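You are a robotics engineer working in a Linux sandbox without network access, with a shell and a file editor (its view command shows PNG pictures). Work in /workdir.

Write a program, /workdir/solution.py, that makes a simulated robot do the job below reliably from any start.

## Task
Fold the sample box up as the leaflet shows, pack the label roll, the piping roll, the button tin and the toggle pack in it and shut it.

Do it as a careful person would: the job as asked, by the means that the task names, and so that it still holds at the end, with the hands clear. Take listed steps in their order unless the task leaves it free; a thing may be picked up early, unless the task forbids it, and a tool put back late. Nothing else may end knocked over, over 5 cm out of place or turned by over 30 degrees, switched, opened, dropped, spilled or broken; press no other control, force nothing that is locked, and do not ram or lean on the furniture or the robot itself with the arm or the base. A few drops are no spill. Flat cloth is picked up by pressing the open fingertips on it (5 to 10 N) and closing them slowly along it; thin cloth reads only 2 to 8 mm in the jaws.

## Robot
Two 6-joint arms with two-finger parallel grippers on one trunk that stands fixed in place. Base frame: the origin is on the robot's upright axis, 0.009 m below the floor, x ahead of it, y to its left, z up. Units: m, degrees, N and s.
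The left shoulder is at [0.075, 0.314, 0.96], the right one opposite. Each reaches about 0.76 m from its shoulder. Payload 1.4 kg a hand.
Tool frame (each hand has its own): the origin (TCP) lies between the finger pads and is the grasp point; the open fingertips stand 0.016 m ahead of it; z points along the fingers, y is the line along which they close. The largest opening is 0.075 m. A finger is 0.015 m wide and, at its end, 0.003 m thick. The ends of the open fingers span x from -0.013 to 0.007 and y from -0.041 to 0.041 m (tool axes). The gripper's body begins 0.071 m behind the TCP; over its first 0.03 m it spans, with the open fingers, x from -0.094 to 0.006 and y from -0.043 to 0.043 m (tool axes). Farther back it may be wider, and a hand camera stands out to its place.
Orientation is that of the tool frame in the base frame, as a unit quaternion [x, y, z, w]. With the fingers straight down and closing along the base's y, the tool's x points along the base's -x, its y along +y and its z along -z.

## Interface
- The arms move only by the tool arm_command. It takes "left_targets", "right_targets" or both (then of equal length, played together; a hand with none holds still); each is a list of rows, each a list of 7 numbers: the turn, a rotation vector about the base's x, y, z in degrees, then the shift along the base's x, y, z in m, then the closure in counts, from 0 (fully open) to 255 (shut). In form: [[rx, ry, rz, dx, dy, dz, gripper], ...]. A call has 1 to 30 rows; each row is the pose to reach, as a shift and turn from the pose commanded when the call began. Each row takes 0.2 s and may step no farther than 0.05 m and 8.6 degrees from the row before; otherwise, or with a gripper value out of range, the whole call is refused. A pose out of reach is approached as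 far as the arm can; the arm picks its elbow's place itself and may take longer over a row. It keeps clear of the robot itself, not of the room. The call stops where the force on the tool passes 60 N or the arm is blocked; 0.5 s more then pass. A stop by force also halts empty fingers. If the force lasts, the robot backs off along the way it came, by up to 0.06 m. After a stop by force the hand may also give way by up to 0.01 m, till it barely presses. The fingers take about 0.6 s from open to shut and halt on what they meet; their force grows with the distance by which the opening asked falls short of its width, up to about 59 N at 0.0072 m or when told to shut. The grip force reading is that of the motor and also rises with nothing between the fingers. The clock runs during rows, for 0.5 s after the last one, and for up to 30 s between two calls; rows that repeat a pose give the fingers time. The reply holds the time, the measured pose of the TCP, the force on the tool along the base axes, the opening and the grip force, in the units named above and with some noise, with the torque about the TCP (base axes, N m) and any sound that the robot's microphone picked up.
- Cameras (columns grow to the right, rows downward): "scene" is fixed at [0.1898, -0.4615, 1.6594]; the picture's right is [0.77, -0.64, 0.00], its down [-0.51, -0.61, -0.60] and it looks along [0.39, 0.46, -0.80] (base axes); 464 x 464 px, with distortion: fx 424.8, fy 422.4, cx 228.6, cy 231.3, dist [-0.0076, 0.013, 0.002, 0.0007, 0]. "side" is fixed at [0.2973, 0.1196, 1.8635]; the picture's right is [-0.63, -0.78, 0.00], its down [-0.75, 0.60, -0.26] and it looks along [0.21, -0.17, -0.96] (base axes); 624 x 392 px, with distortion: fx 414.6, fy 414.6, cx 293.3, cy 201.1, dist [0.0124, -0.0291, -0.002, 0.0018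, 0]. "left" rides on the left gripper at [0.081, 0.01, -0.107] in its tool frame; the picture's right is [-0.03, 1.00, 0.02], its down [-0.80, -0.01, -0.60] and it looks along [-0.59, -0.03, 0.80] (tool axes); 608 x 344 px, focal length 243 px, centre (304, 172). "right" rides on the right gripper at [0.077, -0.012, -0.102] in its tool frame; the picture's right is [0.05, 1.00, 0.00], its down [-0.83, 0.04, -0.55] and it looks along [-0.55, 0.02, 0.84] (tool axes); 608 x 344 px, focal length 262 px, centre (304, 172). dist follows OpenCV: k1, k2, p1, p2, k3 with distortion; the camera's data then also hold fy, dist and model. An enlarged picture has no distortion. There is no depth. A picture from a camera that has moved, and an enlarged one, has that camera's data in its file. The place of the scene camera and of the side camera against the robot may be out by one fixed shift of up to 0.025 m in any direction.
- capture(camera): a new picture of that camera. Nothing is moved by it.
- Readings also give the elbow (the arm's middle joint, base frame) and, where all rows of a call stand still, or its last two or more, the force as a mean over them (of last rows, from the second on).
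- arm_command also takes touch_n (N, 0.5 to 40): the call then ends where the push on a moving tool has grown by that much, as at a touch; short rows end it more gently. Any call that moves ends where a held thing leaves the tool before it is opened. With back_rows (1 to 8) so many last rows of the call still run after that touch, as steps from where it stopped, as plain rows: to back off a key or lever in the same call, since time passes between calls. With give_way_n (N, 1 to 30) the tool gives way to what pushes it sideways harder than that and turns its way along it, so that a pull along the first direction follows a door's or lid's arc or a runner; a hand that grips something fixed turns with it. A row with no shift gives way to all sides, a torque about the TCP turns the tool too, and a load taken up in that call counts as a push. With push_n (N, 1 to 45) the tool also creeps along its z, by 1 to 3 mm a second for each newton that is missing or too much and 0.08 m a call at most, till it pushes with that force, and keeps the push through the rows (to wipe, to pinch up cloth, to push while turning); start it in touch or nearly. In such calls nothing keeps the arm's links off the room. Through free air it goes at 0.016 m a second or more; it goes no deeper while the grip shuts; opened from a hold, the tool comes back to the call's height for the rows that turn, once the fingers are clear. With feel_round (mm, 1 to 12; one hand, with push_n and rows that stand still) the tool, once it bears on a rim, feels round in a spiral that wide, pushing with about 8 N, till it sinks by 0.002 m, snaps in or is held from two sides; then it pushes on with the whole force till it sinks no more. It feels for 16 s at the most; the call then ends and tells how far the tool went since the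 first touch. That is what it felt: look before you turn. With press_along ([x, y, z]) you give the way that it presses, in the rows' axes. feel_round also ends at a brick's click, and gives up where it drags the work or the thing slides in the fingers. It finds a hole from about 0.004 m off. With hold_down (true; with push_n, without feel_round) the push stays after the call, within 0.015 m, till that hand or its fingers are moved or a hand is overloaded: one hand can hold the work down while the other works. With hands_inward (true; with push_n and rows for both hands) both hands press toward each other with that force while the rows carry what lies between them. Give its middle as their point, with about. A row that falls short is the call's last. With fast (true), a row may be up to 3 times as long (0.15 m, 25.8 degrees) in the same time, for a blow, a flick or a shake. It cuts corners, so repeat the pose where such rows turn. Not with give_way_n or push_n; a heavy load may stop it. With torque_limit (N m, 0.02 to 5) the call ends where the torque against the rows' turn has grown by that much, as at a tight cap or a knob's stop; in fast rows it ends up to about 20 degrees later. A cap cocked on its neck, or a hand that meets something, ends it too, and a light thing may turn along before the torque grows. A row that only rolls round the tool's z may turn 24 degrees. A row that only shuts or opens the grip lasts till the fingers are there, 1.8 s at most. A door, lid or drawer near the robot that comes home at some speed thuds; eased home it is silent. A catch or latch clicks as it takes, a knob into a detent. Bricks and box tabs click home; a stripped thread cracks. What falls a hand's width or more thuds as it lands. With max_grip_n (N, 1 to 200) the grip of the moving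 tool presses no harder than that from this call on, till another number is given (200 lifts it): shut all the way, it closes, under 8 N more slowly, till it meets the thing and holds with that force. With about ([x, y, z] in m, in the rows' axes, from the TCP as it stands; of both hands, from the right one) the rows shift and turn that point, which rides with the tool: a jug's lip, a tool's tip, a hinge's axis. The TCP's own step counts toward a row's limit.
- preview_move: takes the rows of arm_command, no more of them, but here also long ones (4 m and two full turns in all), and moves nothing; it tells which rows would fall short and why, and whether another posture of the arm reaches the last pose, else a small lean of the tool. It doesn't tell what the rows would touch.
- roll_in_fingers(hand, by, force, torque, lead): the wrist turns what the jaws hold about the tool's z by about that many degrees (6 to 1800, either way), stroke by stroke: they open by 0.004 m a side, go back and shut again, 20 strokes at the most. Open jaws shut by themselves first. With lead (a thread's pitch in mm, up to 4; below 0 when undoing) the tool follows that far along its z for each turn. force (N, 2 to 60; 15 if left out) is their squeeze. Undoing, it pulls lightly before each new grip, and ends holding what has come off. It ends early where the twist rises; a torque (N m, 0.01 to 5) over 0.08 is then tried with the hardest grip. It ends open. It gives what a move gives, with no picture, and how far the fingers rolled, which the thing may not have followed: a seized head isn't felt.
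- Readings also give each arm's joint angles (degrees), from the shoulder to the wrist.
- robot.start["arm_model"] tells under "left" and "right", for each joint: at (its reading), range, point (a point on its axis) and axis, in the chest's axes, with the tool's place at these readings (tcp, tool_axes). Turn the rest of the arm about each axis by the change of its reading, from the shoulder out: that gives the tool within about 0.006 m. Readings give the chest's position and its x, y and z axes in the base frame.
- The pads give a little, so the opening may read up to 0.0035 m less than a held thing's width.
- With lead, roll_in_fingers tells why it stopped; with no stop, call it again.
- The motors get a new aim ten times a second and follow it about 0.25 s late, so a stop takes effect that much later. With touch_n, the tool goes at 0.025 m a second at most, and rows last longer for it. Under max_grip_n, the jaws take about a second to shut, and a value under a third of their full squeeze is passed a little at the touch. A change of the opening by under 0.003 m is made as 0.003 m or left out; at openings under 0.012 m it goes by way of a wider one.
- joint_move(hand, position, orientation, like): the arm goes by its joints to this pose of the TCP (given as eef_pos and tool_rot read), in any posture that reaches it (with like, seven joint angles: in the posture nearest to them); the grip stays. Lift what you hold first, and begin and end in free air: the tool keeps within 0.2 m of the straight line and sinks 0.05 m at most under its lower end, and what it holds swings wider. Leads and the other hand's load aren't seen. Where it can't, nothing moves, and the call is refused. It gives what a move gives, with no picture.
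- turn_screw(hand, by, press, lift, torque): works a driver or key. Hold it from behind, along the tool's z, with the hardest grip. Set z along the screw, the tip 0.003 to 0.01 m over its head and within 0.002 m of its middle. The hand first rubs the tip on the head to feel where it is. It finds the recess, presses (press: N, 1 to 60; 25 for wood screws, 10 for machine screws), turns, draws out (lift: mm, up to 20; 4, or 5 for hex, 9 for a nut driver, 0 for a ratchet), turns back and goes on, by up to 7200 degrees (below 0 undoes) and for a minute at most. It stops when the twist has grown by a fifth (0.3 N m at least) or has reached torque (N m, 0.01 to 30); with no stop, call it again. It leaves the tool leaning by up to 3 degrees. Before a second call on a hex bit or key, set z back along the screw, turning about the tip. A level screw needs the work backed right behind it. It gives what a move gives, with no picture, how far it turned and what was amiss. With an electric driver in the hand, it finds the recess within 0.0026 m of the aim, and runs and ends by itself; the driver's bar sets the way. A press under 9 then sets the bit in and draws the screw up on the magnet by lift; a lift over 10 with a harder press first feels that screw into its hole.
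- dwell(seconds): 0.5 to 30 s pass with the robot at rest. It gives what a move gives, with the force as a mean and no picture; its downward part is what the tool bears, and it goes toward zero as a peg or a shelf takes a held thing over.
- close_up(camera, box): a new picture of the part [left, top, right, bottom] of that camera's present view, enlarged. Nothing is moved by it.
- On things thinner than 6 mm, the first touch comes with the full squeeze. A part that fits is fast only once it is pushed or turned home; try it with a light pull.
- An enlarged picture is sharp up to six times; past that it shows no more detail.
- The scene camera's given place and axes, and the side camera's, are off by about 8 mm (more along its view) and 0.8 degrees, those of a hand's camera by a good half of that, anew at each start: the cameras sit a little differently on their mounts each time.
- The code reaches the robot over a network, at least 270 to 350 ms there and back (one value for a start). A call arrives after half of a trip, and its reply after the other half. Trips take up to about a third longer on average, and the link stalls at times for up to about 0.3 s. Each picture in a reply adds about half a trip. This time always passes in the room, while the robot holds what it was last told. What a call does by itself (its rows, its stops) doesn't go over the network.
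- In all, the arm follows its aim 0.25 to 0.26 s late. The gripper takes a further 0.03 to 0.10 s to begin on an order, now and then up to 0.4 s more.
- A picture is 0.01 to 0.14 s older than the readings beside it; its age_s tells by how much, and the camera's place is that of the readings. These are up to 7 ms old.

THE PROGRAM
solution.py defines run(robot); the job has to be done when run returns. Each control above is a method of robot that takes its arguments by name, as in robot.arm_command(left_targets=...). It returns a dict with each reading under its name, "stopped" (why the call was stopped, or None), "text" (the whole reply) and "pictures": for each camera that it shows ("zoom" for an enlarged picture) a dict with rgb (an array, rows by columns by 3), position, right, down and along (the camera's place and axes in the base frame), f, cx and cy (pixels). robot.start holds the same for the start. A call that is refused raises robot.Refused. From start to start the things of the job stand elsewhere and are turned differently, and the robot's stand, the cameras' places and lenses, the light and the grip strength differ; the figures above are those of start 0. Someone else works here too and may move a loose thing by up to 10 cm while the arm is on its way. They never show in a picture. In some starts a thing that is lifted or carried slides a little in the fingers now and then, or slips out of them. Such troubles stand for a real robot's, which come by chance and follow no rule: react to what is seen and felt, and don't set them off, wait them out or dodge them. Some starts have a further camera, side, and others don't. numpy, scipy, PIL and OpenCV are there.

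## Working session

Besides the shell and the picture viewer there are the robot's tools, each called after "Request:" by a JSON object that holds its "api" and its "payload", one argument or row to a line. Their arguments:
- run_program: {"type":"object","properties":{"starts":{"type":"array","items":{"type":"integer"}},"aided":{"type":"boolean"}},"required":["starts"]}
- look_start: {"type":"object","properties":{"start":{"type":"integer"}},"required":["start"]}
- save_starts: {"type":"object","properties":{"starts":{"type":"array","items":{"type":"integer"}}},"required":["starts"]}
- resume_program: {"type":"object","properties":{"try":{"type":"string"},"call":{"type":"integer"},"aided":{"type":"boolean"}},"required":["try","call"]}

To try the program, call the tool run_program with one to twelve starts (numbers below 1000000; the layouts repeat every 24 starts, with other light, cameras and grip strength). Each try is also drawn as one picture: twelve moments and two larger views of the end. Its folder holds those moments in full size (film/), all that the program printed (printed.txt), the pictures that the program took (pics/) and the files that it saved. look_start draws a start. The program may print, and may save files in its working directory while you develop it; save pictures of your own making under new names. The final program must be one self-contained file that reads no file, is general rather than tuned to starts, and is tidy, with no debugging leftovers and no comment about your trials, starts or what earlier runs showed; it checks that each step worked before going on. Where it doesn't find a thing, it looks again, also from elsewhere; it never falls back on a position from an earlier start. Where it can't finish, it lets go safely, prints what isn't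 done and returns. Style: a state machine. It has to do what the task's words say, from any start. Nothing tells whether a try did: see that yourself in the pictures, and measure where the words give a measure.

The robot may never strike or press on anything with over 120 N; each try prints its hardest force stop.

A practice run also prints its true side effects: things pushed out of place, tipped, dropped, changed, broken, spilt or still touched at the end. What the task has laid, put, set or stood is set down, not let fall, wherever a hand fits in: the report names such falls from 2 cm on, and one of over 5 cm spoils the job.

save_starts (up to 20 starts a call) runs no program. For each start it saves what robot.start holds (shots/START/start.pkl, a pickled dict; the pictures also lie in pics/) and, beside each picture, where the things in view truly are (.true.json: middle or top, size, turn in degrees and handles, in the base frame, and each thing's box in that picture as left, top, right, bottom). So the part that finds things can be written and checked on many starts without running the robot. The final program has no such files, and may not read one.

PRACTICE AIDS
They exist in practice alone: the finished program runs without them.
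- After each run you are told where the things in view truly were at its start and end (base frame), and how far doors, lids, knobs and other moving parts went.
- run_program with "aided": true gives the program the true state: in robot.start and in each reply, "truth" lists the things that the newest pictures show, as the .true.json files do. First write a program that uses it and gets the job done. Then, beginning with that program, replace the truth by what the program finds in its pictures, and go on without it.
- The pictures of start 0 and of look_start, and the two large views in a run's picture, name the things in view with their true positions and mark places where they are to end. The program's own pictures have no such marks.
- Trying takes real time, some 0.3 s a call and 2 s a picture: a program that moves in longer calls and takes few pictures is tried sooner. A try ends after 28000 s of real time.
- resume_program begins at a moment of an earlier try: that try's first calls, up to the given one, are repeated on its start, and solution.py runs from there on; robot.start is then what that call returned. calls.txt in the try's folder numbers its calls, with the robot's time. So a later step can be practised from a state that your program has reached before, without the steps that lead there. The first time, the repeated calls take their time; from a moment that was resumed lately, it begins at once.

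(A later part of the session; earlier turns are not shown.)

```bash
cd /workdir && cat src/f_job.py src/z_dev.py
```

```text
# ---------------------------------------------------------------- where the fingers go, in the box frame

ROLL, PRESS, SHOVE = 30, 38, 7
SPRING_BACK = 0.58  # the part of a bend that a crease keeps
END = {"front": -1, "back": 1}
EAR_BEND = {"front": 151, "back": 156}


def crease_way(fold, facing, tilt, inset, roll, gap=WIDE, press=0, shove=0):
    """One fingertip stands inset from the fold's crease; the other lies outward of it, lifted by the roll."""
    panel = PANELS[fold]
    target = way(vec(-inset, -16 * facing * abs(panel.outward[1]), HALF_CARD),
                 attitude(90 * facing, tilt, -facing * roll), gap, vec(-shove, 0, -press), vec(4, facing * gap / 2, 16))
    return framed(pose(panel.hinge, rot(bearing(*panel.outward[:2]) * Z)), target)


def plan_stroke(length, angle, furthest):
    """The inset, the rolls and the openings of the next stroke at a panel, and the angle that it should reach.

    A steep panel slides along the closing finger and is pushed right over. A low one clings to the finger with its
    edge and only rolls along; the jaws then close a little too much, which keeps up their squeeze.
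    """
    inset, rolls = 68 - length * cos(min(angle, 90)), np.linspace(-3.5 if angle < 8 else 0, ROLL, 15)
    if angle > 40:
        inset = min(inset, 0.72 * length * sin(furthest - ROLL) / sin(ROLL))
        return inset, rolls, np.linspace(inset, inset * sin(furthest) / sin(furthest - ROLL), len(rolls)), furthest
    slopes = np.degrees(np.arcsin(np.minimum(1, sin(angle) + inset * sin(rolls) / length)))
    excess = np.interp(rolls, [1, 22], [7, 18] if angle < 8 else [3, 7])
    return inset, rolls, inset * cos(rolls) + length * cos(slopes) - excess, ROLL + slopes[-1] - 8


def crease_vantage(fold, facing, tilt, angle):
    """From here the panel's edge shows against the table, in a place that tells its angle."""
    return raised(crease_way(fold, facing, tilt, np.interp(angle, [25, 80], [-15, 145]), 0), 65)


def crease_needs(hand, *stance):
    return {hand: [crease_way(*stance, inset, roll, press=1) for inset, roll in ((20, -3), (50, ROLL))]
            + [crease_vantage(*stance, angle) for angle in (0, 90)]}


def ear_way(flank, end, angle, gap):
    """The fingers lie on both faces of an ear of a raised side."""
    sense, onward = FLANK[flank], END[end]
    reach, twist, tilt = (20, max(angle, 25), 0) if end == "front" else (27, angle, np.interp(angle, [40, 120], [18, 0]))
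    return way(vec(88.5 * sense, 68.3 * onward, 22) + reach * vec(-sense * sin(angle), onward * cos(angle), 0),
               attitude(onward * (90 + sense * twist), tilt), gap)


def front_way(wall, top):
    """The leading finger lies against the inner wall's end; the other comes down outside the front wall."""
    angles, lean = (wall, min(top, 90), max(top - 90, 0)), np.interp(wall, [15, 50], [30, 0])
    under = folded("inner wall", vec(40, -169, -HALF_CARD), *angles) + vec(0, 14 * sin(lean) - 3, -14 * cos(lean))
    behind = folded("inner wall", vec(40, -157, -2.5), *angles)
    place = under + np.clip((wall + top - 60) / 25, 0, 1) * (behind - under)
    gap = np.interp(wall, [30, 70], [0, 58]) if top <= 90 else place[1] + np.interp(top, [90, 105, 125], [84, 80, 72])
    return way(place, attitude(180, 0, -lean), gap, point=TIP - (gap / 2 + 1.2) * Y)


def flap_way(wall, flap, gap, pull=0):
    """The fingers lie on both faces of the raised flap and keep the lid stretched."""
    return way(folded("flap", 264 * Y, wall, 0, flap), attitude(0, 15, wall + flap - 86), gap,
               rot(wall * X) @ vec(0, pull, 0.3 * pull))


def lid_way(wall, lid, reach, off=0):
    """The fingertips lie against the lid's outside, this far above its crease."""
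    return way(folded("lid", vec(0, 118.3 + reach, -3.5), wall, lid) + off * Y,
               attitude(0, 10, -np.interp(wall + lid, [60, 120, 180], [55, 35, 30])), 0)


def tuck_way(lid, flap, off):
    return way(folded("flap", vec(0, 265.5, -off), 90, lid, flap), attitude(0, 5, 55), 0)


def packing_way(hand, thing, column, tilt):
    """A thing's place on the box's floor: the left hand fills the back row, the right hand the front row."""
    if thing == "toggle pack":
        y, heading = (28, 0) if hand == "left" else (-22, 180)
    else:
        y, heading = (37, -90) if hand == "left" else (-25, 90)
    lowest, highest = (-9, -5) if heading == -90 else (-10, 25)
    return way(vec(35.5 * column, y, 6.5), attitude(heading, np.clip(tilt, lowest, highest)))


# ----------------------------------------------------------------------------------------- the job

class Job(Bench):
    """The state machine: each state does one piece of the work, or sees that it is done, and names the next."""

    def survey(self):
        """find the box and the things"""
        self.look_round()
        return "clear_table"

    def clear_table(self):
        """make room for the box"""
        ordered = sorted(THINGS, key=lambda thing: self.things[thing].place[1])
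        for hand, index in (("right", 0), ("right", 1), ("left", 3), ("left", 2)):
            if self.put_aside(hand, ordered[index]):
                return "clear_table"
        return "fold_sides"

    def fold_sides(self):
        """fold up the sides"""
        return "fold_sides" if self.crease_any(("right side", "left side"), 79, 146, LID_AWAY) else "fold_ears"

    def fold_ears(self):
        """fold in the ears"""
        holders, needs = {}, {}
        ends = {flank: [end for end in END if self.belief.angle(f"{flank} {end} ear") < 80] for flank in FLANK}
        for flank in filter(ends.get, FLANK):
            holders[flank] = way(vec(-50 * FLANK[flank], 0, HALF_CARD), attitude(90, 10, -22 * FLANK[flank]), 0, -12 * Z)
            needs[flank] = {OTHER[flank]: [holders[flank]], flank: [
                ear_way(flank, end, angle, 5) for end in ends[flank] for angle in (0, 50, EAR_BEND[end])]}
        if not needs:
            return "fold_front"
        flank = max(needs, key=lambda flank: self.ease_of(needs[flank]))
        if self.bring(needs[flank], LID_AWAY):
            self.hold(OTHER[flank], holders[flank])
            for end in ends[flank]:
                self.bend_ear(flank, end)
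            self.arms.park(flank)
            self.visit(OTHER[flank], raised(holders[flank], 80))
        return "fold_ears"

    def fold_front(self):
        """fold up the front wall and roll it over the ears till its tabs click"""
        arms, belief = self.arms, self.belief
        wall, top = belief.angle("front wall"), belief.angle("wall top") + belief.angle("inner wall")
        if wall + top < 17:
            self.crease_any(("inner wall",), 90, 50, LID_AWAY)
            return "fold_front"
        holder = way(vec(-25, -14, HALF_CARD), attitude(90, 4, -38), 0, -20 * Z)
        start = front_way(wall, top)
        if not self.bring({"left": [holder], "right": [shifted(start, -25 * Y), front_way(90, 90)]}, LID_AWAY):
            return "fold_front"

        self.hold("left", holder)
        self.visit("right", shifted(start, vec(0, -25, 60)))
        for fold in ("front wall", "wall top", "inner wall"):
            belief.expect(fold, 35, 14)
        self.work({"right": [shifted(start, -25 * Y), start._replace(push=2 * Y)]}, step=10)
        rising = np.linspace((wall, top), (91, max(top, 22)), 11)[1:]
        tipping = [(90, angle) for angle in (45, 60, 75) if angle > top]
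        arms.follow(self.on_box({"right": [front_way(*angles) for angles in (*rising, *tipping)]}), 10)
        arms.go({"left": [arms.here("left")]})
        self.work({"left": [shifted(holder, shift) for shift in vec([0, 14, 20], [-15, 24, 70], [-85, 34, 70])]})
        arms.follow(self.on_box({"right": [front_way(90, angle) for angle in (90, 105, 120, 135, 150, 160, 170, 180)]}), 8)
        arms.heard = ""
        if not 6 < arms.jaws("right", 0, 30) < 14:
            raise Trouble("the front wall has not closed round the ears")
        arms.jaws("right", 0, 14)
        arms.go({"right": [arms.here("right", -35 * Z)]}, rest=5)
        arms.jaws("right", 0, 9)
        arms.go({"right": [arms.here("right")]})
        arms.jaws("right", 30)
        arms.go({"right": [raised(arms.here("right"), 80)]})
        belief.loosen(5, 3)
        if "click" not in arms.heard:
            raise Trouble("the front wall's tabs did not click")
        for fold in ("front wall", "wall top", "inner wall", "left side", "right side"):
            belief.expect(fold, 89, 2)
        self.look("right")
        return "fold_wings"

    def fold_wings(self):
        """fold up the lid's wings"""
        return "fold_wings" if self.crease_any(("right wing", "left wing"), 93, 170, LID_AWAY) else "fold_flap"

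    def fold_flap(self):
        """fold up the lid's flap"""
        return "fold_flap" if self.crease_any(("flap",), 64, 125, LID_LEFT) else "raise_back"

    def raise_back(self):
        """fold up the back wall"""
        belief = self.belief
        wall, lid = belief.angle("back wall"), belief.angle("lid")
        if wall > 40:
            return "pack"
        holder = way(vec(0, 5, HALF_CARD), attitude(0, 10, 32), 0, -22 * Z)
        if self.bring({"right": [holder], "left": [flap_way(0, 74, 0), lid_way(15, 0, 25, 130), lid_way(94, 30, 25)]},
                      LID_LEFT):
            self.hold("right", holder)
            if wall < 10:
                self.lift_lid()
            else:
                self.push_back_wall(wall, lid)
            self.visit("right", shifted(holder, vec(0, -45, 85)))
            self.look("left")
        return "raise_back"

    def pack(self):
        """pack the things"""
        return None

    def crease_any(self, folds, enough, furthest, usual):
        """Works on one of these folds that does not yet rest at enough degrees. Tells whether there was one."""
        belief = self.belief
        folds = [fold for fold in folds if belief.angle(fold) < enough]
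        if not folds:
            return False

        def merit(option, boxes=None):
            return min(self.ease_of(crease_needs(*option), boxes), 14) - abs(option[3] - 8) / 5

        options = list(product(SIDE, folds, (1, -1), (8, 0, 16, 24)))
        best = max(options, key=lambda option: merit(option) + belief.angle(option[1]) / 10 * (merit(option) > 0))
        if merit(best) < EASY:
            usual = usual if self.raised_sides() else vec(*usual[:2], belief.mean[3])
            best = max(options, key=lambda option: merit(option, self.boxes_at(usual)))
            if not self.bring(crease_needs(*best), usual):
                return True
        self.crease(best[0], best[1:], furthest)
        return True

    def crease(self, hand, stance, furthest):
        """Bends a panel further up: one finger pins its neighbour down, the other takes its edge and rolls over."""
        arms, belief, fold = self.arms, self.belief, stance[0]
        vantage = crease_vantage(*stance, belief.angle(fold))
        if norm(change_between(arms.here(hand).tool, belief.box @ vantage.tool)) > 40:
            self.visit_alone(hand, vantage)
        angle, length = belief.angle(fold), PANELS[fold].length
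        inset, rolls, gaps, reached = plan_stroke(length, angle, furthest)

        def at(*settings):
            return crease_way(*stance, inset, *settings)

        belief.loosen(4, 2)
        belief.expect(fold, SPRING_BACK * reached, 10)
        self.work({hand: [raised(at(0), height) for height in (60, length * sin(angle) + 12)]})
        self.work({hand: [at(rolls[0] + 1), at(rolls[0] + 1, WIDE, 4), at(rolls[0], WIDE, PRESS),
                          *(at(rolls[0], gap, PRESS, 4) for gap in np.arange(gaps[0], WIDE - 2, 3.5)[::-1])]}, step=6)
        self.work({hand: [at(roll, gap, PRESS, SHOVE) for roll, gap in zip(rolls, gaps)]})
        arms.wait(5)
        opening = [at(ROLL, *step) for step in np.linspace((gaps[-1], PRESS), (WIDE, 15), 7)]
        self.work({hand: [*opening, at(ROLL - 4), raised(at(10), 25), raised(at(0), 60),
                          crease_vantage(*stance, belief.angle(fold))]})
        self.look(hand)

    def bend_ear(self, flank, end):
        """Twists an ear far enough inward, loosely between the fingers, for it to spring back square."""
        arms, hand, fold, furthest = self.arms, flank, f"{flank} {end} ear", EAR_BEND[end]
        angle = self.belief.angle(fold)

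        def sweep(start, finish):
            return [ear_way(flank, end, step, 5) for step in np.linspace(start, finish, 9)]

        self.visit(hand, raised(ear_way(flank, end, angle, 40), 55))
        self.work({hand: [ear_way(flank, end, angle, 40)]}, step=12)
        taken = max(angle, 25 * (end == "front"))
        self.work({hand: [ear_way(flank, end, *step) for step in np.linspace((angle, 40), (taken, 5), 6)]
                   + sweep(taken, furthest)})
        gripped = 1 < arms.jaws(hand, 0, 15) < 6
        arms.wait(4)
        arms.jaws(hand, 5)
        off = ear_way(flank, end, 86, 30)
        self.work({hand: [*sweep(furthest, 86), off, off, raised(off, 55)]})
        if not gripped:
            raise Trouble(f"the {fold} is not between the fingers")
        self.belief.expect(fold, SPRING_BACK * furthest, 2)
        self.belief.loosen(2, 2)

    def lift_lid(self):
        """Lifts the stretched lid by its flap, so that the back wall keeps off the table."""
        arms, flap = self.arms, self.belief.angle("flap")
        self.visit("left", raised(flap_way(0, flap, 40), 60))
        self.work({"left": [flap_way(0, flap, 40)]}, step=12)
        if not 1 < arms.jaws("left", 0, 20) < 7:
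            raise Trouble("the flap is not between the fingers")
        self.belief.expect("back wall", 17, 6)
        self.belief.expect("lid", 8, 5)
        self.work({"left": [flap_way(wall, flap, 0, min(4, wall / 6)) for wall in np.linspace(0, 50, 21)]})
        arms.wait(3)
        self.work({"left": [flap_way(wall, flap, 0) for wall in (42, 35, 28)]})
        arms.jaws("left", 40)
        self.work({"left": [shifted(flap_way(28, flap, 40), vec(0, -10, 50)), way(vec(0, 300, 150), attitude(0, 10, -30))]})

    def push_back_wall(self, wall, lid):
        """Pushes the back wall upright from under the lid, and lets it spring back part way."""
        self.visit("left", raised(lid_way(wall, lid, 25, 150), 60))
        self.belief.expect("back wall", 48, 10)
        self.belief.expect("lid", lid + 5, 5)
        self.work({"left": [lid_way(wall, lid, 25, off) for off in (130, 40)]})
        self.arms.follow(self.on_box({"left": [lid_way(step, lid + 5, 25) for step in np.linspace(wall, 94, 8)]}), 8)
        self.arms.wait(3)
        self.work({"left": [lid_way(step, lid, 25, 10) for step in np.linspace(85, 45, 6)]}, step=8)
        self.work({"left": [lid_way(45, lid, 25, 110), way(vec(0, 270, 130), attitude(0, 10, -30))]})


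import sys,pickle,time
from PIL import Image
np.set_printoptions(precision=1,suppress=True,linewidth=220)
class D: q=0;n=0;truth={};seen={};last={};job=None;clock=0
def short(n): return ''.join(w[0] for w in n.split())
def note(r):
    D.seen={t['name'].replace('sample box ','').replace('lid flap','flap').replace('lid wing','wing'):t for t in r.get('truth',[])};D.truth.update(D.seen);D.clock=r.get('clock',D.clock)
def true_box():
    T=D.seen if 'sample box' in D.seen else D.truth
    if 'sample box' not in T: return None
    a=[(0,0)];b=[T['sample box']['centre'][:2]]
    for n in('left side','right side','front wall','back wall'):
        if n in T: a.append(PANELS[n].hinge[:2]);b.append(T[n]['pivot'][:2])
    a=np.array(a)@[1,1j];b=np.array(b)@[1,1j]*1000;k=np.sum((b-b.mean())*np.conj(a-a.mean()))+3000*np.exp(1j*np.radians(T['sample box']['yaw']));k/=abs(k);c=b.mean()-k*a.mean()
    return vec(c.real,c.imag,T['sample box']['centre'][2]*1000,np.degrees(np.angle(k)))
def changes():
    out=[]
    for n,t in sorted(D.seen.items()):
        if 'now' in t and abs(t['now']-D.last.get(n,0))>1.4: out.append('%s=%.0f'%(short(n),t['now']));D.last[n]=t['now']
    b=true_box()
    if b is not None:
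        b=np.r_[b,D.truth['sample box'].get('tilt',0)]
        if abs(b-D.last.get('box',0)).max()>1.9: out.append('box%s'%np.round(b).astype(int));D.last['box']=b
    return ' '.join(out)
def where():
    f=sys._getframe(2)
    while f and (not isinstance(f.f_locals.get('self'),Bench) or f.f_code.co_name=='work'): f=f.f_back
    return '%s:%d'%(f.f_code.co_name,f.f_lineno-f.f_code.co_firstlineno) if f else ''
_call=Arms.call
def call(self,control,**k):
    D.n+=1;r=_call(self,control,**k);note(r)
    if control=='capture':
        p=r['pictures'][k['camera']]
        pickle.dump(dict(p=p,hand=k['camera'],tool=self.read(k['camera']) if k['camera'] in SIDE else None,gap={h:self.gap(h) for h in SIDE},truth=D.truth,box=true_box(),mean=self.belief.mean,cov=self.belief.cov),open('%03d.pkl'%D.n,'wb'));Image.fromarray(p['rgb']).save('%03d.png'%D.n);return r
    ex=[l[:170] for l in r['text'].split('\n') if not l.startswith(('left_','right_','chest','clock','left joints','right joints','stops so far','stopped'))]
    hs=[]
    for h in SIDE:
        if h+'_targets' in k:
            B=self.belief.box;pt=self.aim[h].point.copy();pt[1]=np.sign(pt[1])*self.gap(h)/2;p=apply(inv(B)@self.here(h).tool,pt)
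            if p[2]<100: hs.append('%s%s g%.0f/%.0f'%(h[0],np.round(p).astype(int),self.gap(h),r[h+'_finger_force'])+(' F%s'%np.round(B[:3,:3].T@self.aim[h].push).astype(int) if norm(self.aim[h].push)>.5 else ''))
    print(D.n,where(),*hs,'|',changes(),*([str(r['stopped'])[:90]] if r['stopped'] else []),*ex,file=D.log)
    return r
Arms.call=call
_refine=OutlineFit.refine
def refine(self,s):
    r=_refine(self,s);D.q=max(D.q,r[0]);return r
OutlineFit.refine=refine
_see=Belief.see_box
def see(self,view,search=False):
    D.q=0;t=time.process_time();tip=lambda:apply(inv(self.box)@self.true_pose(view.hand,view.tool),TIP);a=tip();ok=_see(self,view,search);b=true_box()
    e=['%s%+.0f'%(short(n),self.angle(n)-D.seen[n]['now']) for n in FOLDS if n in D.seen and abs(self.angle(n)-D.seen[n]['now'])>2.5]
    if b is None: e=['%s=%.0f'%(short(n),self.angle(n)) for n in FOLDS if abs(self.angle(n)-D.last.get(n,0))>2];D.last.update({n:self.angle(n) for n in FOLDS if abs(self.angle(n)-D.last.get(n,0))>2})
    print(D.n,'SEE' if ok else 'MISS',view.hand[0],'search'*search,'q%.2f'%D.q,'moved',np.round(tip()-a).astype(int),'err' if b is not None else 'box',np.round(self.mean[:4] if b is None else wrap(self.mean[:4]-b)).astype(int),*e,file=D.log);return ok
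Belief.see_box=see
_tips=Belief.see_fingertips
def tips(self,view,gap):
    ok=_tips(self,view,gap);print(D.n,'TIPS',ok,self.mean[self.mount[view.hand]],file=D.log);return ok
Belief.see_fingertips=tips
_sight=sight
def sight(b,views,thing,*a):
    r=_sight(b,views,thing,*a);t=D.truth.get(thing);print(D.n,'SIGHT',thing,'%.2f'%r.likeness,r.place,'' if not t else r.place-1000*vec(*t['centre'][:2]),file=D.log);return r
def plain(o):
    if isinstance(o,(Job,Belief,Arms,Desk)): return ('obj',type(o).__name__,{k:plain(v) for k,v in o.__dict__.items() if k!='robot' and not(k=='belief' and isinstance(o,Arms))})
    if isinstance(o,(Way,Sighting)): return ('nt',type(o).__name__,list(o))
    if type(o) is dict: return {k:plain(v) for k,v in o.items()}
    return o
def rich(o):
    if type(o) is tuple and len(o)==3 and type(o[0]) is str and o[0]=='obj': r=object.__new__(globals()[o[1]]);r.__dict__.update(rich(o[2]));return r
    if type(o) is tuple and len(o)==3 and type(o[0]) is str and o[0]=='nt': return globals()[o[1]](*o[2])
    if type(o) is dict: return {k:rich(v) for k,v in o.items()}
    return o
def run(robot):
    import traceback
    D.log=open('log.txt','w',1);cfg=dict(CFG);state='survey';job=Job(robot)
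    if robot.start['clock']>0:
        j,state,D.n,D.truth,D.last=pickle.load(open('/workdir/runs/'+cfg['resume'],'rb'));j=rich(j);job.arms.__dict__.update(j.__dict__.pop('arms').__dict__);job.__dict__.update(j.__dict__);job.arms.belief=job.belief;job.arms.reply=robot.start;state=cfg.get('state',state)
    note(robot.start);D.job=job;fails=0
    for tick in range(cfg.get('ticks',150)):
        pickle.dump((plain(job),state,D.n,D.truth,D.last),open('state%d'%D.n,'wb'));print('==',state,D.n,'t%.0f'%D.clock,file=D.log)
        if state is None or state==cfg.get('until'): break
        try: state=getattr(job,state)()
        except Trouble as e:
            print('TROUBLE',e,file=D.log);fails+=1
            if fails>cfg.get('fails',0): break
            job.back_off()
        except Exception: traceback.print_exc(file=D.log);break
    else: pickle.dump((plain(job),state,D.n,D.truth,D.last),open('state%d'%D.n,'wb'));print('== end',state,D.n,file=D.log)
```

```bash
cd /workdir && cat src/b_box.py
```

```text
# ----------------------------------------------------------------------------------------- the box

Panel = namedtuple("Panel", "parent hinge outward length outline")
HALF_CARD = 1.5


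def lay_out_panels():
    """The panels of the flat blank, each after the one that it hangs on."""
    middle = {
        "floor": (None, 0, 1, [(86.45, -71.7), (86.45, 71.7)]),
        "front wall": ("floor", -71.7, -1, [(88.3, -118.6), (88.3, -76), (86.5, -71.7)]),
        "wall top": ("front wall", -118.6, -1, [(84, -125.2), (84, -118.6)]),
        "inner wall": ("wall top", -125.2, -1,
                       [(30.5, -169), (31.5, -171.5), (64, -171.5), (65, -169), (81.2, -169), (84, -125.2)]),
        "back wall": ("floor", 71.7, 1, [(86.6, 71.7), (86.6, 118.3)]),
        "lid": ("back wall", 118.3, 1, [(83, 118.3), (83, 251.5)]),
        "flap": ("lid", 251.5, 1, [(77, 251.5), (65.5, 289.7)]),
    }
    paired = {
        "side": ("floor", (86.45, 0), X, [(86.45, -68.3), (133.9, -68.3), (133.9, 68.3), (86.45, 68.3)]),
        "front ear": ("side", (110, -68.3), -Y,
                      [(90, -68.3), (90, -126.7), (122, -126.7), (132, -107.4), (132, -68.3)]),
        "back ear": ("side", (110, 68.3), Y, [(90, 68.3), (132, 68.3), (132, 102.5), (122, 121.5), (90, 121.5)]),
        "wing": ("lid", (81.7, 192), X,
                 [(81.7, 124.6), (91, 127.5), (99, 133), (107, 143), (121, 167), (121, 229), (81.7, 243.5)]),
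    }
    panels = {}

    def add(name, parent, hinge, outward, outline):
        outline = np.c_[outline, np.zeros(len(outline))]
        panels[name] = Panel(parent, hinge, outward, ((outline - hinge) @ outward).max(), outline)

    for name, (parent, y, sense, half) in middle.items():
        add(name, parent, y * Y, sense * Y, np.r_[half, vec(*half[::-1]) * [-1, 1]])
    for (side, sense), (name, (parent, hinge, outward, outline)) in product(FLANK.items(), paired.items()):
        add(f"{side} {name}", parent if parent in middle else f"{side} {parent}", vec(*hinge, 0) * [sense, 1, 1],
            outward * [sense, 1, 1], vec(*outline[::sense]) * [sense, 1])
    return panels


def sample_edges():
    """Points along both rims of every panel's edges: panel number, place, direction and face."""
    rows = []
    for number, panel in enumerate(PANELS.values()):
        for start, end in zip(panel.outline, np.roll(panel.outline, -1, 0)):
            count = int(norm(end - start) / 5)
            for index, face in product(range(count), (1, -1)):
                place = start + (end - start) * (index + 0.5) / count + face * HALF_CARD * Z
                rows.append((number, place, unit(end - start), face * Z))
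    return [np.array(column) for column in zip(*rows)]


FLANK = {"right": 1, "left": -1}
PANELS = lay_out_panels()
FOLDS = list(PANELS)[1:]
EDGE_PANEL, EDGE_PLACE, EDGE_ALONG, EDGE_FACE = sample_edges()
EDGE_OUT = np.cross(EDGE_ALONG, Z)


def fold_pose(panel, angle):
    turn = rot(angle * vec(panel.outward[1], -panel.outward[0], 0))
    return pose(panel.hinge - turn @ panel.hinge, turn)


def panel_poses(floor, angles):
    """Where each panel is, given the floor's pose and the angles of the folds."""
    poses = {"floor": floor}
    for name, angle in zip(FOLDS, angles):
        poses[name] = poses[PANELS[name].parent] @ fold_pose(PANELS[name], angle)
    return np.array(list(poses.values()))


def folded(name, place, *angles):
    """Where a place of the flat blank gets to, given the angles of the folds from the floor out to its panel."""
    for angle in reversed(angles):
        place, name = apply(fold_pose(PANELS[name], angle), place), PANELS[name].parent
    return place


# ------------------------------------------------------------------------------------------ seeing

class View:
    """A picture of a hand camera, with the pose that the arm read when it was taken."""

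    def __init__(self, hand, picture, tool):
        self.hand, self.tool = hand, tool
        self.rgb = picture["rgb"].astype(np.float32)
        self.focal, self.centre = picture["f"], vec(picture["cx"], picture["cy"]) - 0.5
        self.size = vec(*self.rgb.shape[1::-1])
        left, _, right = np.linalg.svd(np.c_[picture["right"], picture["down"], picture["along"]])
        self.mount = inv(tool) @ pose(1000 * vec(*picture["position"]), left @ right)
        smooth = cv2.GaussianBlur(self.rgb, (0, 0), 0.8) + 4
        like_table = np.log(cv2.blur(smooth, (9, 9))) @ vec(-1, 2.4, -1)
        white = np.median(smooth[like_table >= np.percentile(like_table, 82)], axis=0)
        self.colour = smooth / white
        self.warmth = (self.rgb / white) @ vec(1, -0.5, -0.5)
        self.card = (np.log(self.colour) @ vec(2, -1, -1) > 0.28) & (self.colour[..., 0] > 0.25)
        self.dark = ~self.card & (self.colour[..., 1] < 0.5)

    def pixels(self, points):
        """The pixels of points that are given in the camera's frame."""
        return self.centre + self.focal * points[..., :2] / np.maximum(points[..., 2:], 10)

    def shows(self, pixels, border=2):
        return ((pixels >= border) & (pixels <= self.size - 1 - border)).all(-1)


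def sample(image, pixels, order=1):
    return map_coordinates(image, [pixels[..., 1], pixels[..., 0]], order=order, mode="nearest")


def silhouette(view, poses, shrink=1):
    """The mask that the panels, posed in the camera's frame, cover in the picture."""
    mask = np.zeros(view.card[::shrink, ::shrink].shape, np.uint8)
    for frame, panel in zip(poses, PANELS.values()):
        corners = view.pixels(apply(frame, panel.outline)) / shrink
        cv2.fillPoly(mask, [np.round(8 * corners).astype(np.int32)], 1, shift=3)
    return mask > 0


def edge_points(poses, chosen, places=EDGE_PLACE):
    frames = poses[EDGE_PANEL[chosen]]
    return np.einsum("nij,nj->ni", frames[:, :3, :3], places[chosen]) + frames[:, :3, 3]


def match_outline(view, poses, reach):
    """Seeks the card's edge within reach pixels across the outline that the model should show.

    Gives the edge samples that were matched, their normals, the pixels found and how many were sought.
    """
    every = np.arange(len(EDGE_PANEL))
    points = edge_points(poses, every)
    along, out, face = (edge_points(poses, every, EDGE_PLACE + step) - points
                        for step in (EDGE_ALONG, EDGE_OUT, EDGE_FACE))
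    pixels = view.pixels(points)
    normals = unit(view.pixels(points + along) - pixels + 1e-9)[:, ::-1] * [1, -1]
    normals *= np.sign(((view.pixels(points + out + face) - pixels) * normals).sum(1))[:, None]
    covered = silhouette(view, poses)
    free = ~(sample(covered, pixels + 2 * normals, 0) | sample(covered, pixels + 6 * normals, 0))
    grazed = (points * out).sum(1) * (points * face).sum(1) < 0
    hidden = sample(view.dark, pixels + 4 * normals, 0) | sample(view.dark, pixels - 4 * normals, 0)
    chosen = every[grazed & free & ~hidden & view.shows(pixels, 5) & (points[:, 2] > 30)]
    pixels, normals = pixels[chosen], normals[chosen]

    offsets = np.arange(-reach - 2, reach + 2.1, 0.5)
    lines = pixels[:, None] + offsets[:, None] * normals[:, None]
    fall = -2 * gaussian_filter1d(sample(view.warmth, lines), 2, axis=1, order=1)
    beyond = lines + 4 * normals[:, None]
    usable = view.shows(lines) & (abs(offsets) <= reach) & ~sample(view.dark | view.card, beyond, 0)
    best = np.clip(np.argmax(fall * usable * np.exp(-0.5 * (offsets / reach) ** 2), 1), 1, len(offsets) - 2)
    rows = np.arange(len(best))
    before, peak, after = (fall[rows, best + step] for step in (-1, 0, 1))
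    fine = np.clip(0.5 * (before - after) / np.minimum(before - 2 * peak + after, -1e-6), -1, 1)
    found = pixels + (offsets[best] + 0.5 * fine)[:, None] * normals
    good = (peak > 0.012) & usable[rows, best]
    return chosen[good], normals[good], found[good], len(chosen)


def find_fingertip(view, tip):
    """The pixel of a fingertip that is expected at this point of the tool, or None."""
    side, from_tool = np.sign(tip[1]), inv(view.mount)
    across, along = side * np.arange(-16, 16, 0.1), np.arange(-40, 35, 0.2)
    grid = view.pixels(apply(from_tool, tip + along[:, None, None] * Z + across[:, None] * Y)).astype(np.float32)
    patch = cv2.remap(view.rgb.max(2), grid[..., 0], grid[..., 1], cv2.INTER_CUBIC)
    finger_level, ground_level = np.percentile(patch[:20], 8), np.median(patch[-150:])
    for _ in range(2):
        dark = cv2.morphologyEx((patch < (finger_level + ground_level) / 2).astype(np.uint8), cv2.MORPH_OPEN,
                                cv2.getStructuringElement(cv2.MORPH_ELLIPSE, (11, 11)))
        labels = cv2.connectedComponents(dark)[1]
        if not labels[0].any():
            return None
        finger = labels == np.bincount(labels[0][labels[0] > 0]).argmax()
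        end = np.nonzero(finger.any(1))[0].max()
        if not 110 <= end <= len(along) - 20:
            return None
        middle = int(np.nonzero(finger[end - 25:end - 8])[1].mean())
        finger_level = np.median(patch[end - 55:end - 25][finger[end - 55:end - 25]])
        ground_level = np.percentile(patch[end - 20:end + 18, max(0, middle - 35):middle + 35], 65)
    rows = np.arange(end - 110, end - 20)
    rise = gaussian_filter1d(patch[rows], 5, axis=1, order=1)
    rim = len(across) - 1 - finger[rows, ::-1].argmax(1)
    rim = np.argmax(rise * (abs(np.arange(len(across)) - rim[:, None]) <= 10), 1)
    straight = np.ones(len(rows), bool)
    for tolerance in (8, 5, 3):
        line = np.polyfit(rows[straight] - rows.mean(), rim[straight], 1)
        straight = abs(np.polyval(line, rows - rows.mean()) - rim) < tolerance
        if straight.mean() < 0.7:
            return None
    if not 15 < finger[end - 25:end - 8].sum(1).mean() < 62:
        return None
    return view.pixels(apply(from_tool, tip + vec(0, across[0] + side * (0.1 * line[1] - 3.6), along[end])))


def error_modes(hand, tool):
    """The ways in which the tool's true pose departs from its reading, one column each, at their usual size."""
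    joints = joints_for(hand, tool)
    _, pivots, axes = chain(hand, joints)
    by_joint = np.r_[np.radians(np.cross(axes, tool[:3, 3] - pivots)).T, axes.T]
    by_base = np.eye(6)
    by_base[:3, 3:] = np.radians(np.cross(np.eye(3), tool[:3, 3] - pivots[0])).T
    ripples = [by_joint * vec(1, 1, 1, 2, 2, 2) * 0.14 * np.exp(-((joints - centre) / 30) ** 2)
               for centre in range(-150, 181, 30)]
    return np.hstack([by_joint * vec(1, 1, 1, 2, 2, 2), by_base * vec(3, 3, 3, 0.3, 0.3, 0.3),
                      by_joint * weight_torques(hand, joints) * vec(0, 0.1, 0.2, 1, 2, 0), *ripples])


class Belief:
    """One Kalman filter over the box's pose and folds, the cameras' mounts and the arms' reading errors."""

    BOX, PLANAR, MODES = 4 + len(FOLDS), [0, 1, 3], 90
    JITTER = vec(0.5, 0.5, 0.5, 0.25, 0.25, 0.25)

    def __init__(self):
        spread = [80, 100, 12, 180] + [0.2] * len(FOLDS)
        self.mount, self.arm = {}, {}
        for hand in SIDE:
            self.mount[hand] = np.arange(6) + len(spread)
            self.arm[hand] = np.arange(self.MODES) + len(spread) + 6
            spread += [7, 5, 7, 0.4, 0.4, 0.4] + [1] * self.MODES
        self.mean = np.zeros(len(spread))
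        self.mean[:3] = 450, 0, 740
        self.cov = np.diag(np.square(spread))

    @property
    def box(self):
        return flat_pose(*self.mean[:4])

    @property
    def table(self):
        return self.mean[2] - HALF_CARD

    def angle(self, fold):
        return self.mean[4 + FOLDS.index(fold)]

    def doubt(self, fold):
        return np.sqrt(np.diag(self.cov)[4 + FOLDS.index(fold)])

    def expect(self, fold, angle, spread):
        index = 4 + FOLDS.index(fold)
        self.cov[index] = self.cov[:, index] = 0
        self.mean[index], self.cov[index, index] = angle, spread ** 2

    def loosen(self, shift, turn):
        """The box may have slid by about this much."""
        self.cov[self.PLANAR, self.PLANAR] += np.square([shift, shift, turn])

    def true_pose(self, hand, read):
        return nudge(read, error_modes(hand, read) @ self.mean[self.arm[hand]])

    def reading_for(self, hand, true):
        read = true
        for _ in range(2):
            read = nudge(true, -error_modes(hand, read) @ self.mean[self.arm[hand]])
        return read

    def camera(self, view):
        return self.true_pose(view.hand, view.tool) @ nudge(view.mount, self.mean[self.mount[view.hand]])

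    def see_fingertips(self, view, gap):
        """Learns how the camera sits on the hand from where both fingertips show."""
        tips = vec(*[(6, side * (gap / 2 + 1.9), 16) for side in (-1, 1)])
        found = [find_fingertip(view, tip) for tip in tips]
        if any(pixel is None for pixel in found):
            return False
        index = self.mount[view.hand]

        def predict(error):
            return view.pixels(apply(inv(nudge(view.mount, error)), tips - [[0, -0.6, 0], [0, 0.6, 0]])).ravel()

        error, cov = self.mean[index], self.cov[np.ix_(index, index)]
        for _ in range(3):
            slope = np.transpose([predict(error + 0.01 * step) - predict(error) for step in np.eye(6)]) / 0.01
            surprise = np.ravel(found) - predict(error) + slope @ (error - self.mean[index])
            weight = inv(slope @ cov @ slope.T + 0.1 * np.eye(4))
            gain = self.cov[:, index] @ slope.T @ weight
            error = self.mean[index] + gain[index] @ surprise
        if surprise @ weight @ surprise > 25:
            return False
        self.mean += gain @ surprise
        self.cov -= gain @ slope @ self.cov[index]
        return True

    def see_box(self, view, search=False):
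        """Fits the box's outline in the view and, if that succeeds, learns from it."""
        pick = np.eye(len(self.mean))
        link = np.vstack([pick[:self.BOX], pick[self.mount[view.hand]],
                          error_modes(view.hand, view.tool) @ pick[self.arm[view.hand]]])
        prior, cov = link @ self.mean, link @ self.cov @ link.T
        cov[-6:, -6:] += np.diag(self.JITTER ** 2)
        fit = OutlineFit(view, prior, cov)
        starts = fit.likely_starts() if search else fit.fold_starts()
        quality, state, left_over = max((fit.refine(start) for start in starts), key=lambda result: result[0])
        if quality < 0.7:
            return False
        gain = self.cov @ link.T @ inv(cov)
        self.mean += gain @ (state - prior)
        self.cov -= gain @ (cov - left_over) @ gain.T
        self.cov = (self.cov + self.cov.T) / 2
        return True


class OutlineFit:
    """Fits a state (box pose, folds, mount error, tool error) with a Gaussian prior to one view."""

    def __init__(self, view, prior, cov):
        self.view, self.prior, self.cov = view, prior, cov

    def poses(self, state):
        camera = nudge(self.view.tool, state[-6:]) @ nudge(self.view.mount, state[-12:-6])
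        return panel_poses(inv(camera) @ flat_pose(*state[:4]), state[4:-12])

    def overlap(self, state):
        model, card = silhouette(self.view, self.poses(state), 4), self.view.card[::4, ::4]
        return np.count_nonzero(model & card) / (1 + np.count_nonzero(model & ~self.view.dark[::4, ::4] | card))

    def fold_starts(self):
        """The prior, and the same with other angles of the folds that are in doubt."""
        spread = np.sqrt(np.diag(self.cov))
        spread[:4] = spread[Belief.BOX:] = spread[spread < 6] = 0
        return [self.prior + step * spread for step in ((0, -1, 1, -2, -3) if spread.any() else (0,))]

    def likely_starts(self):
        """A few states whose silhouettes cover the card well, found by random search."""
        random = np.random.default_rng(0)
        spread = np.sqrt(np.diag(self.cov)) * (np.arange(len(self.prior)) < Belief.BOX)

        def best(states, count):
            return sorted(states, key=self.overlap)[-count:]

        def around(state, scale, count):
            return [state, *(state + scale * random.normal(size=(count, len(state))))]

        starts = best(around(self.prior, spread, 600), 24)
        for scale, kept in ((30, 24), (20, 20), (15, 16), (12, 12), (8, 8), (5, 6), (3, 5)):
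            scale = np.minimum(spread / 2, np.where(np.arange(len(spread)) == 3, scale / 2, scale))
            starts = best([best(around(start, scale, 25), 1)[0] for start in starts], kept)
        return starts

    def refine(self, state):
        """Gives the share of the outline that fits, the fitted state and its covariance."""
        view, stiffness, prior = self.view, inv(self.cov), self.prior.copy()
        prior[4:Belief.BOX] = state[4:Belief.BOX]
        for reach in (36, 26, 18, 12, 8, 5, 4, 4):
            chosen, normals, found, sought = match_outline(view, self.poses(state), reach)
            if len(chosen) < 25:
                return 0, state, self.cov

            def misses(trial):
                return ((found - view.pixels(edge_points(self.poses(trial), chosen))) * normals).sum(1)

            miss = misses(state)
            slope = np.transpose([miss - misses(state + 0.01 * step) for step in np.eye(len(state))]) / 0.01
            move = np.zeros(len(state))
            for _ in range(4):
                weight = (1 + ((miss - slope @ move) / (0.25 * reach)) ** 2) ** -1.5 / (0.4 * reach) ** 2
                information = slope.T @ (slope * weight[:, None]) + stiffness
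                move = np.linalg.solve(information, slope.T @ (weight * miss) + stiffness @ (prior - state))
            state = state + move
        return np.count_nonzero(abs(miss - slope @ move) < 2) / max(sought, 50), state, inv(information)
```

```bash
cd /workdir && cat src/c_things.py; ./lg runs/071_start4 | tail -30; ./lg runs/070_start4 | tail -40
```

```text
# ------------------------------------------------------------------------------ the table's things

THINGS = ("label roll", "piping roll", "button tin", "toggle pack")
THING_HEIGHT, THING_RADIUS, TABLE_HALF_WIDTH = 20, 35, 615
Sighting = namedtuple("Sighting", "likeness place yaw")


def grid(centre, reach, cell):
    steps = [cell * np.arange(-(side // cell), side // cell + 1) for side in reach]
    return np.stack(np.meshgrid(*steps, indexing="ij"), -1) + vec(*centre)


def turned(places, yaw):
    x, y = np.moveaxis(places, -1, 0)
    return np.stack([x * cos(yaw) - y * sin(yaw), x * sin(yaw) + y * cos(yaw)], -1)


def outside_box(places, half):
    """How far places lie outside a box round the origin; negative inside."""
    over = abs(places) - half
    return norm(np.maximum(over, 0), axis=-1) + np.minimum(over.max(-1), 0)


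def plan(belief, view, places, height):
    """The view's colours at a grid of places this high over the table; NaN where it does not show them."""
    points = apply(inv(belief.camera(view)), np.insert(places, 2, belief.table + height, -1))
    pixels = view.pixels(points).astype(np.float32)
    black = view.dark & (view.colour[..., 1] < 1.2 * view.colour[..., 0])
    parts = cv2.connectedComponents(black.astype(np.uint8))[1]
    gripper = cv2.dilate(np.isin(parts, parts[-3][parts[-3] > 0]).astype(np.uint8), np.ones((7, 7)))
    colours = cv2.remap(view.colour, pixels[..., 0], pixels[..., 1], cv2.INTER_LINEAR)
    colours[~view.shows(pixels) | (points[..., 2] < 20) | (sample(gripper, pixels, 0) > 0)] = np.nan
    return colours


def portrait(thing, places, foot):
    """A thing's colours at the level of its top, and which of the places belong to it or lie close round it.

    Its long side lies along x; its foot shows shifted against its top.
    """
    def beyond(at):
        return outside_box(at, (30, 20.5)) if thing == "toggle pack" else norm(at, axis=-1) - 26

    rim, white = beyond(places), (0.9, 0.88, 0.94)
    wall = np.min([beyond(places - part * foot) for part in np.linspace(0, 1, 6)], 0)
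    layers = {
        "label roll": [(wall, (0.72, 0.71, 0.7)), (rim, (0.97, 0.94, 0.96)), (rim + 14.5, (0.8, 0.66, 0.55)),
                       (rim + 18, white)],
        "piping roll": [(wall, (0.6, 0.3, 0.18)), (rim, (0.9, 0.48, 0.29)), (rim + 18.5, white)],
        "button tin": [(wall, (0.55, 0.55, 0.55)), (rim + 0.5, white), (rim + 2.5, (0.47, 0.58, 0.92))],
        "toggle pack": [(wall, (0.2, 0.33, 0.27)), (outside_box(places + (0, 14), (23, 3.5)), (0.65, 0.72, 0.72)),
                        (outside_box(places - (0, 5), (27, 12.5)), white)],
    }[thing]
    colours = np.interp(wall, [0, 12], [0.72, 0.88])[..., None] * np.ones(3)
    for outside, colour in layers:
        colours += np.clip(0.5 - outside / 3, 0, 1)[..., None] * (colour - colours)
    return colours, wall < 10


def tones(colours):
    return np.sqrt(colours) @ vec([0.3, 2, 0], [0.3, -2, -2], [0.3, 0, 2])


def best_match(belief, view, thing, places, foot=ZERO[:2], allowed=True):
    """The place of the grid at which the view looks most like the thing."""
    cell = places[1, 0, 0] - places[0, 0, 0]
    seen = tones(np.nan_to_num(plan(belief, view, places, THING_HEIGHT), nan=0.8)).astype(np.float32)
    sightings = []
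    for yaw in np.arange(0, 360, 3 * cell ** 2) if thing == "toggle pack" else [0]:
        colours, mask = portrait(thing, turned(grid((0, 0), (48, 48), cell), -yaw), turned(foot, -yaw))
        weights, drawn = mask / mask.sum(), tones(colours) - tones(colours[mask]).mean(0)
        common = sum(cv2.filter2D(seen[..., tone], -1, drawn[..., tone] * weights) for tone in range(3))
        spread = cv2.filter2D((seen ** 2).sum(2), -1, weights) - (cv2.filter2D(seen, -1, weights) ** 2).sum(2)
        likeness = allowed * 2 * common / (spread + (drawn[mask] ** 2).sum(1).mean())
        best = np.unravel_index(likeness.argmax(), likeness.shape)
        sightings.append(Sighting(likeness[best], places[best], yaw))
    return max(sightings, key=lambda sighting: sighting.likeness)


def sight(belief, views, thing, places, allowed=True):
    """Seeks the thing over a coarse grid in each view, then closely round the best places."""
    near, sightings = grid((0, 0), (66, 66), 1), []
    rough = {view: best_match(belief, view, thing, places, allowed=allowed) for view in views}
    for view in sorted(views, key=lambda view: rough[view].likeness)[-4:]:
        camera, place = belief.camera(view)[:3, 3], rough[view].place
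        foot = (camera[:2] - place) * THING_HEIGHT / (camera[2] - belief.table)
        sightings.append(best_match(belief, view, thing, place + near, foot, norm(near, axis=-1) < 18))
    return max(sightings, key=lambda sighting: sighting.likeness)


def optimise(score, centre, spread, count=400, rounds=8):
    """A state that scores highly, found by drawing ever closer round the best ones so far."""
    random = np.random.default_rng(0)
    states = centre + spread * random.uniform(-1, 1, (10 * count, len(centre)))
    for shrink in 0.25 * 0.6 ** np.arange(rounds):
        best = states[np.argsort(score(states))[-count // 10:]]
        states = np.r_[best, best.repeat(10, 0) + shrink * spread * random.normal(size=(count, len(centre)))]
    return best[-1]


class Desk:
    """The table's edges and the leaflet's stand, as some views show them."""

    CELL = 5
    PLACES = grid((550, 0), (500, 850), CELL)

    def __init__(self, belief, views):
        def chart(feature, height):
            total = seen = 0
            for view in views:
                values = feature(np.log(plan(belief, view, self.PLACES, height)))
                rays = np.insert(self.PLACES, 2, belief.table, -1) - belief.camera(view)[:3, 3]
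                weight = np.isfinite(values) * unit(rays)[..., 2] ** 4
                total, seen = total + weight * np.nan_to_num(values), seen + weight
            return cv2.blur(total / (seen + 1e-3), (3, 3))

        def brown(logs):
            return np.clip(logs @ vec(2, -1, -1) / 0.25 - 1, -1, 1)

        def pale_green(logs):
            return np.where(brown(logs) > 0, np.nan, np.clip((logs @ vec(-1, 2.3, -1) + 0.15) / 0.1, -1, 1))

        self.stand = self.find_stand({height: chart(brown, height) for height in (0, 45, 90)})
        self.table = self.find_table(chart(pale_green, 0))

    def read(self, chart, states, places):
        """The chart's values at places that are given in the frame (x, y, yaw) of each state."""
        cells = (states[:, None, :2] + turned(places, states[:, 2:3]) - self.PLACES[0, 0]) / self.CELL
        return sample(chart, cells[..., ::-1])

    def find_stand(self, charts):
        """The middle of the stand's front edge and its direction, from the two large pictures on the leaflet."""
        pictures, paper = [-130, -103, -76, 75, 97, 120], [-185, -165, -35, 0, 35, 160, 185]

        def score(states):
            return sum(weight * self.read(charts[height], states, vec(*[(x, height / 2) for x in row])).mean(1)
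                       for weight, height, row in ((3, 45, pictures), (-1, 45, paper), (-1, 0, pictures),
                                                   (-1, 90, pictures)))

        return optimise(score, vec(700, 0, -90), vec(250, 700, 45), 3000)

    def find_table(self, chart):
        """The middle of the table's front edge and its direction."""
        def strips(sense):
            depths = sense * vec(6, 15, 30, 50)
            ends = vec(*product(TABLE_HALF_WIDTH - depths, range(30, 300, 30)))
            return np.r_[vec(*product(range(-570, 571, 30), depths)), ends, ends * [-1, 1]]

        def score(states):
            return (self.read(chart, states, strips(1)) - self.read(chart, states, strips(-1))).mean(1)

        return optimise(score, vec(230, 0, -90), vec(130, 250, 30))

    def support(self, places):
        """How far places lie within the table's edges."""
        return -outside_box(turned(places - self.table[:2], -self.table[2]) - (0, 400), (TABLE_HALF_WIDTH, 400))

    def clearance(self, places):
        """How far places lie from the foot of the stand."""
        return outside_box(turned(places - self.stand[:2], -self.stand[2]) - (0, 200), (210, 200))


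== fold_sides 81 t271
83 SEE l q0.99 moved [1 0 -1] err [-10 -3 -1 0]
85 crease:15 l[68 -9 -1] g63/13 F[-4 0 -38]
86 crease:17 l[81 -2 12] g46/0 F[-7 0 -38] | rs=12 stopped in row 16 (left hand): the arm was blocked (hand on something outside); the comman
87 crease:17 l[79 -3 12] g46/0 F[-7 0 -38] | stopped in row 16 (left hand): the arm was blocked (hand on something outside); the comman
88 crease:17 l[76 -5 9] g46/0 F[-7 0 -38] | stopped in row 16 (left hand): the arm was blocked (hand on something outside); the comman
89 crease:17 l[76 -4 12] g46/0 F[-7 0 -38] | box[448 50 732 -105 0] stopped in row 16 (left hand): the arm was blocked (hand on something outside); the comman
TROUBLE an arm is blocked
== fold_sides 81 t271
83 SEE l q0.99 moved [1 0 -1] err [-10 -3 -1 0]
85 crease:21 l[68 -8 -1] g63/11 F[-4 0 -34]
86 crease:23 l[71 -10 -2] g46/0 F[-5 0 -34] | rs=3
89 SEE l q1.00 moved [1 2 0] err [-11 -2 -1 0]
== fold_sides 89 t297
91 crease:21 l[68 -10 -1] g63/10 F[-4 0 -34]
92 crease:23 l[76 -11 -2] g48/6 F[-5 0 -34] | rs=39
94 crease:31 l[104 -2 65] g75/0 | rs=18 box[449 50 733 -105 0]
95 SEE l q1.00 moved [1 0 0] err [-11 -3 -1 -1]
== fold_sides 95 t320
97 crease:21 l[64 -10 -1] g62/8 F[-4 0 -34] | rs=22
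98 crease:23 l[76 -10 -2] g43/8 F[-5 0 -34] | rs=54
99 crease:26 l[83 -2 13] g39/8 F[-7 0 -34] | rs=58 box[449 53 732 -105 0] stopped in row 15 (left hand): the arm was blocked (hand on something outside); the comman
100 crease:26 l[87 -2 20] g30/6 F[-7 0 -34] | rs=65 stopped in row 6 (left hand): the arm was blocked (hand on something outside); the command
101 crease:26 l[87 -2 26] g24/12 F[-7 0 -34] | rs=72 stopped in row 6 (left hand): the arm was blocked (hand on something outside); the command
102 crease:26 l[71 -4 12] g16/1 F[-7 0 -34] | rs=116 stopped in row 6 (left hand): the force on the tool passed its limit at 79 N (the readings
TROUBLE an arm is blocked
```

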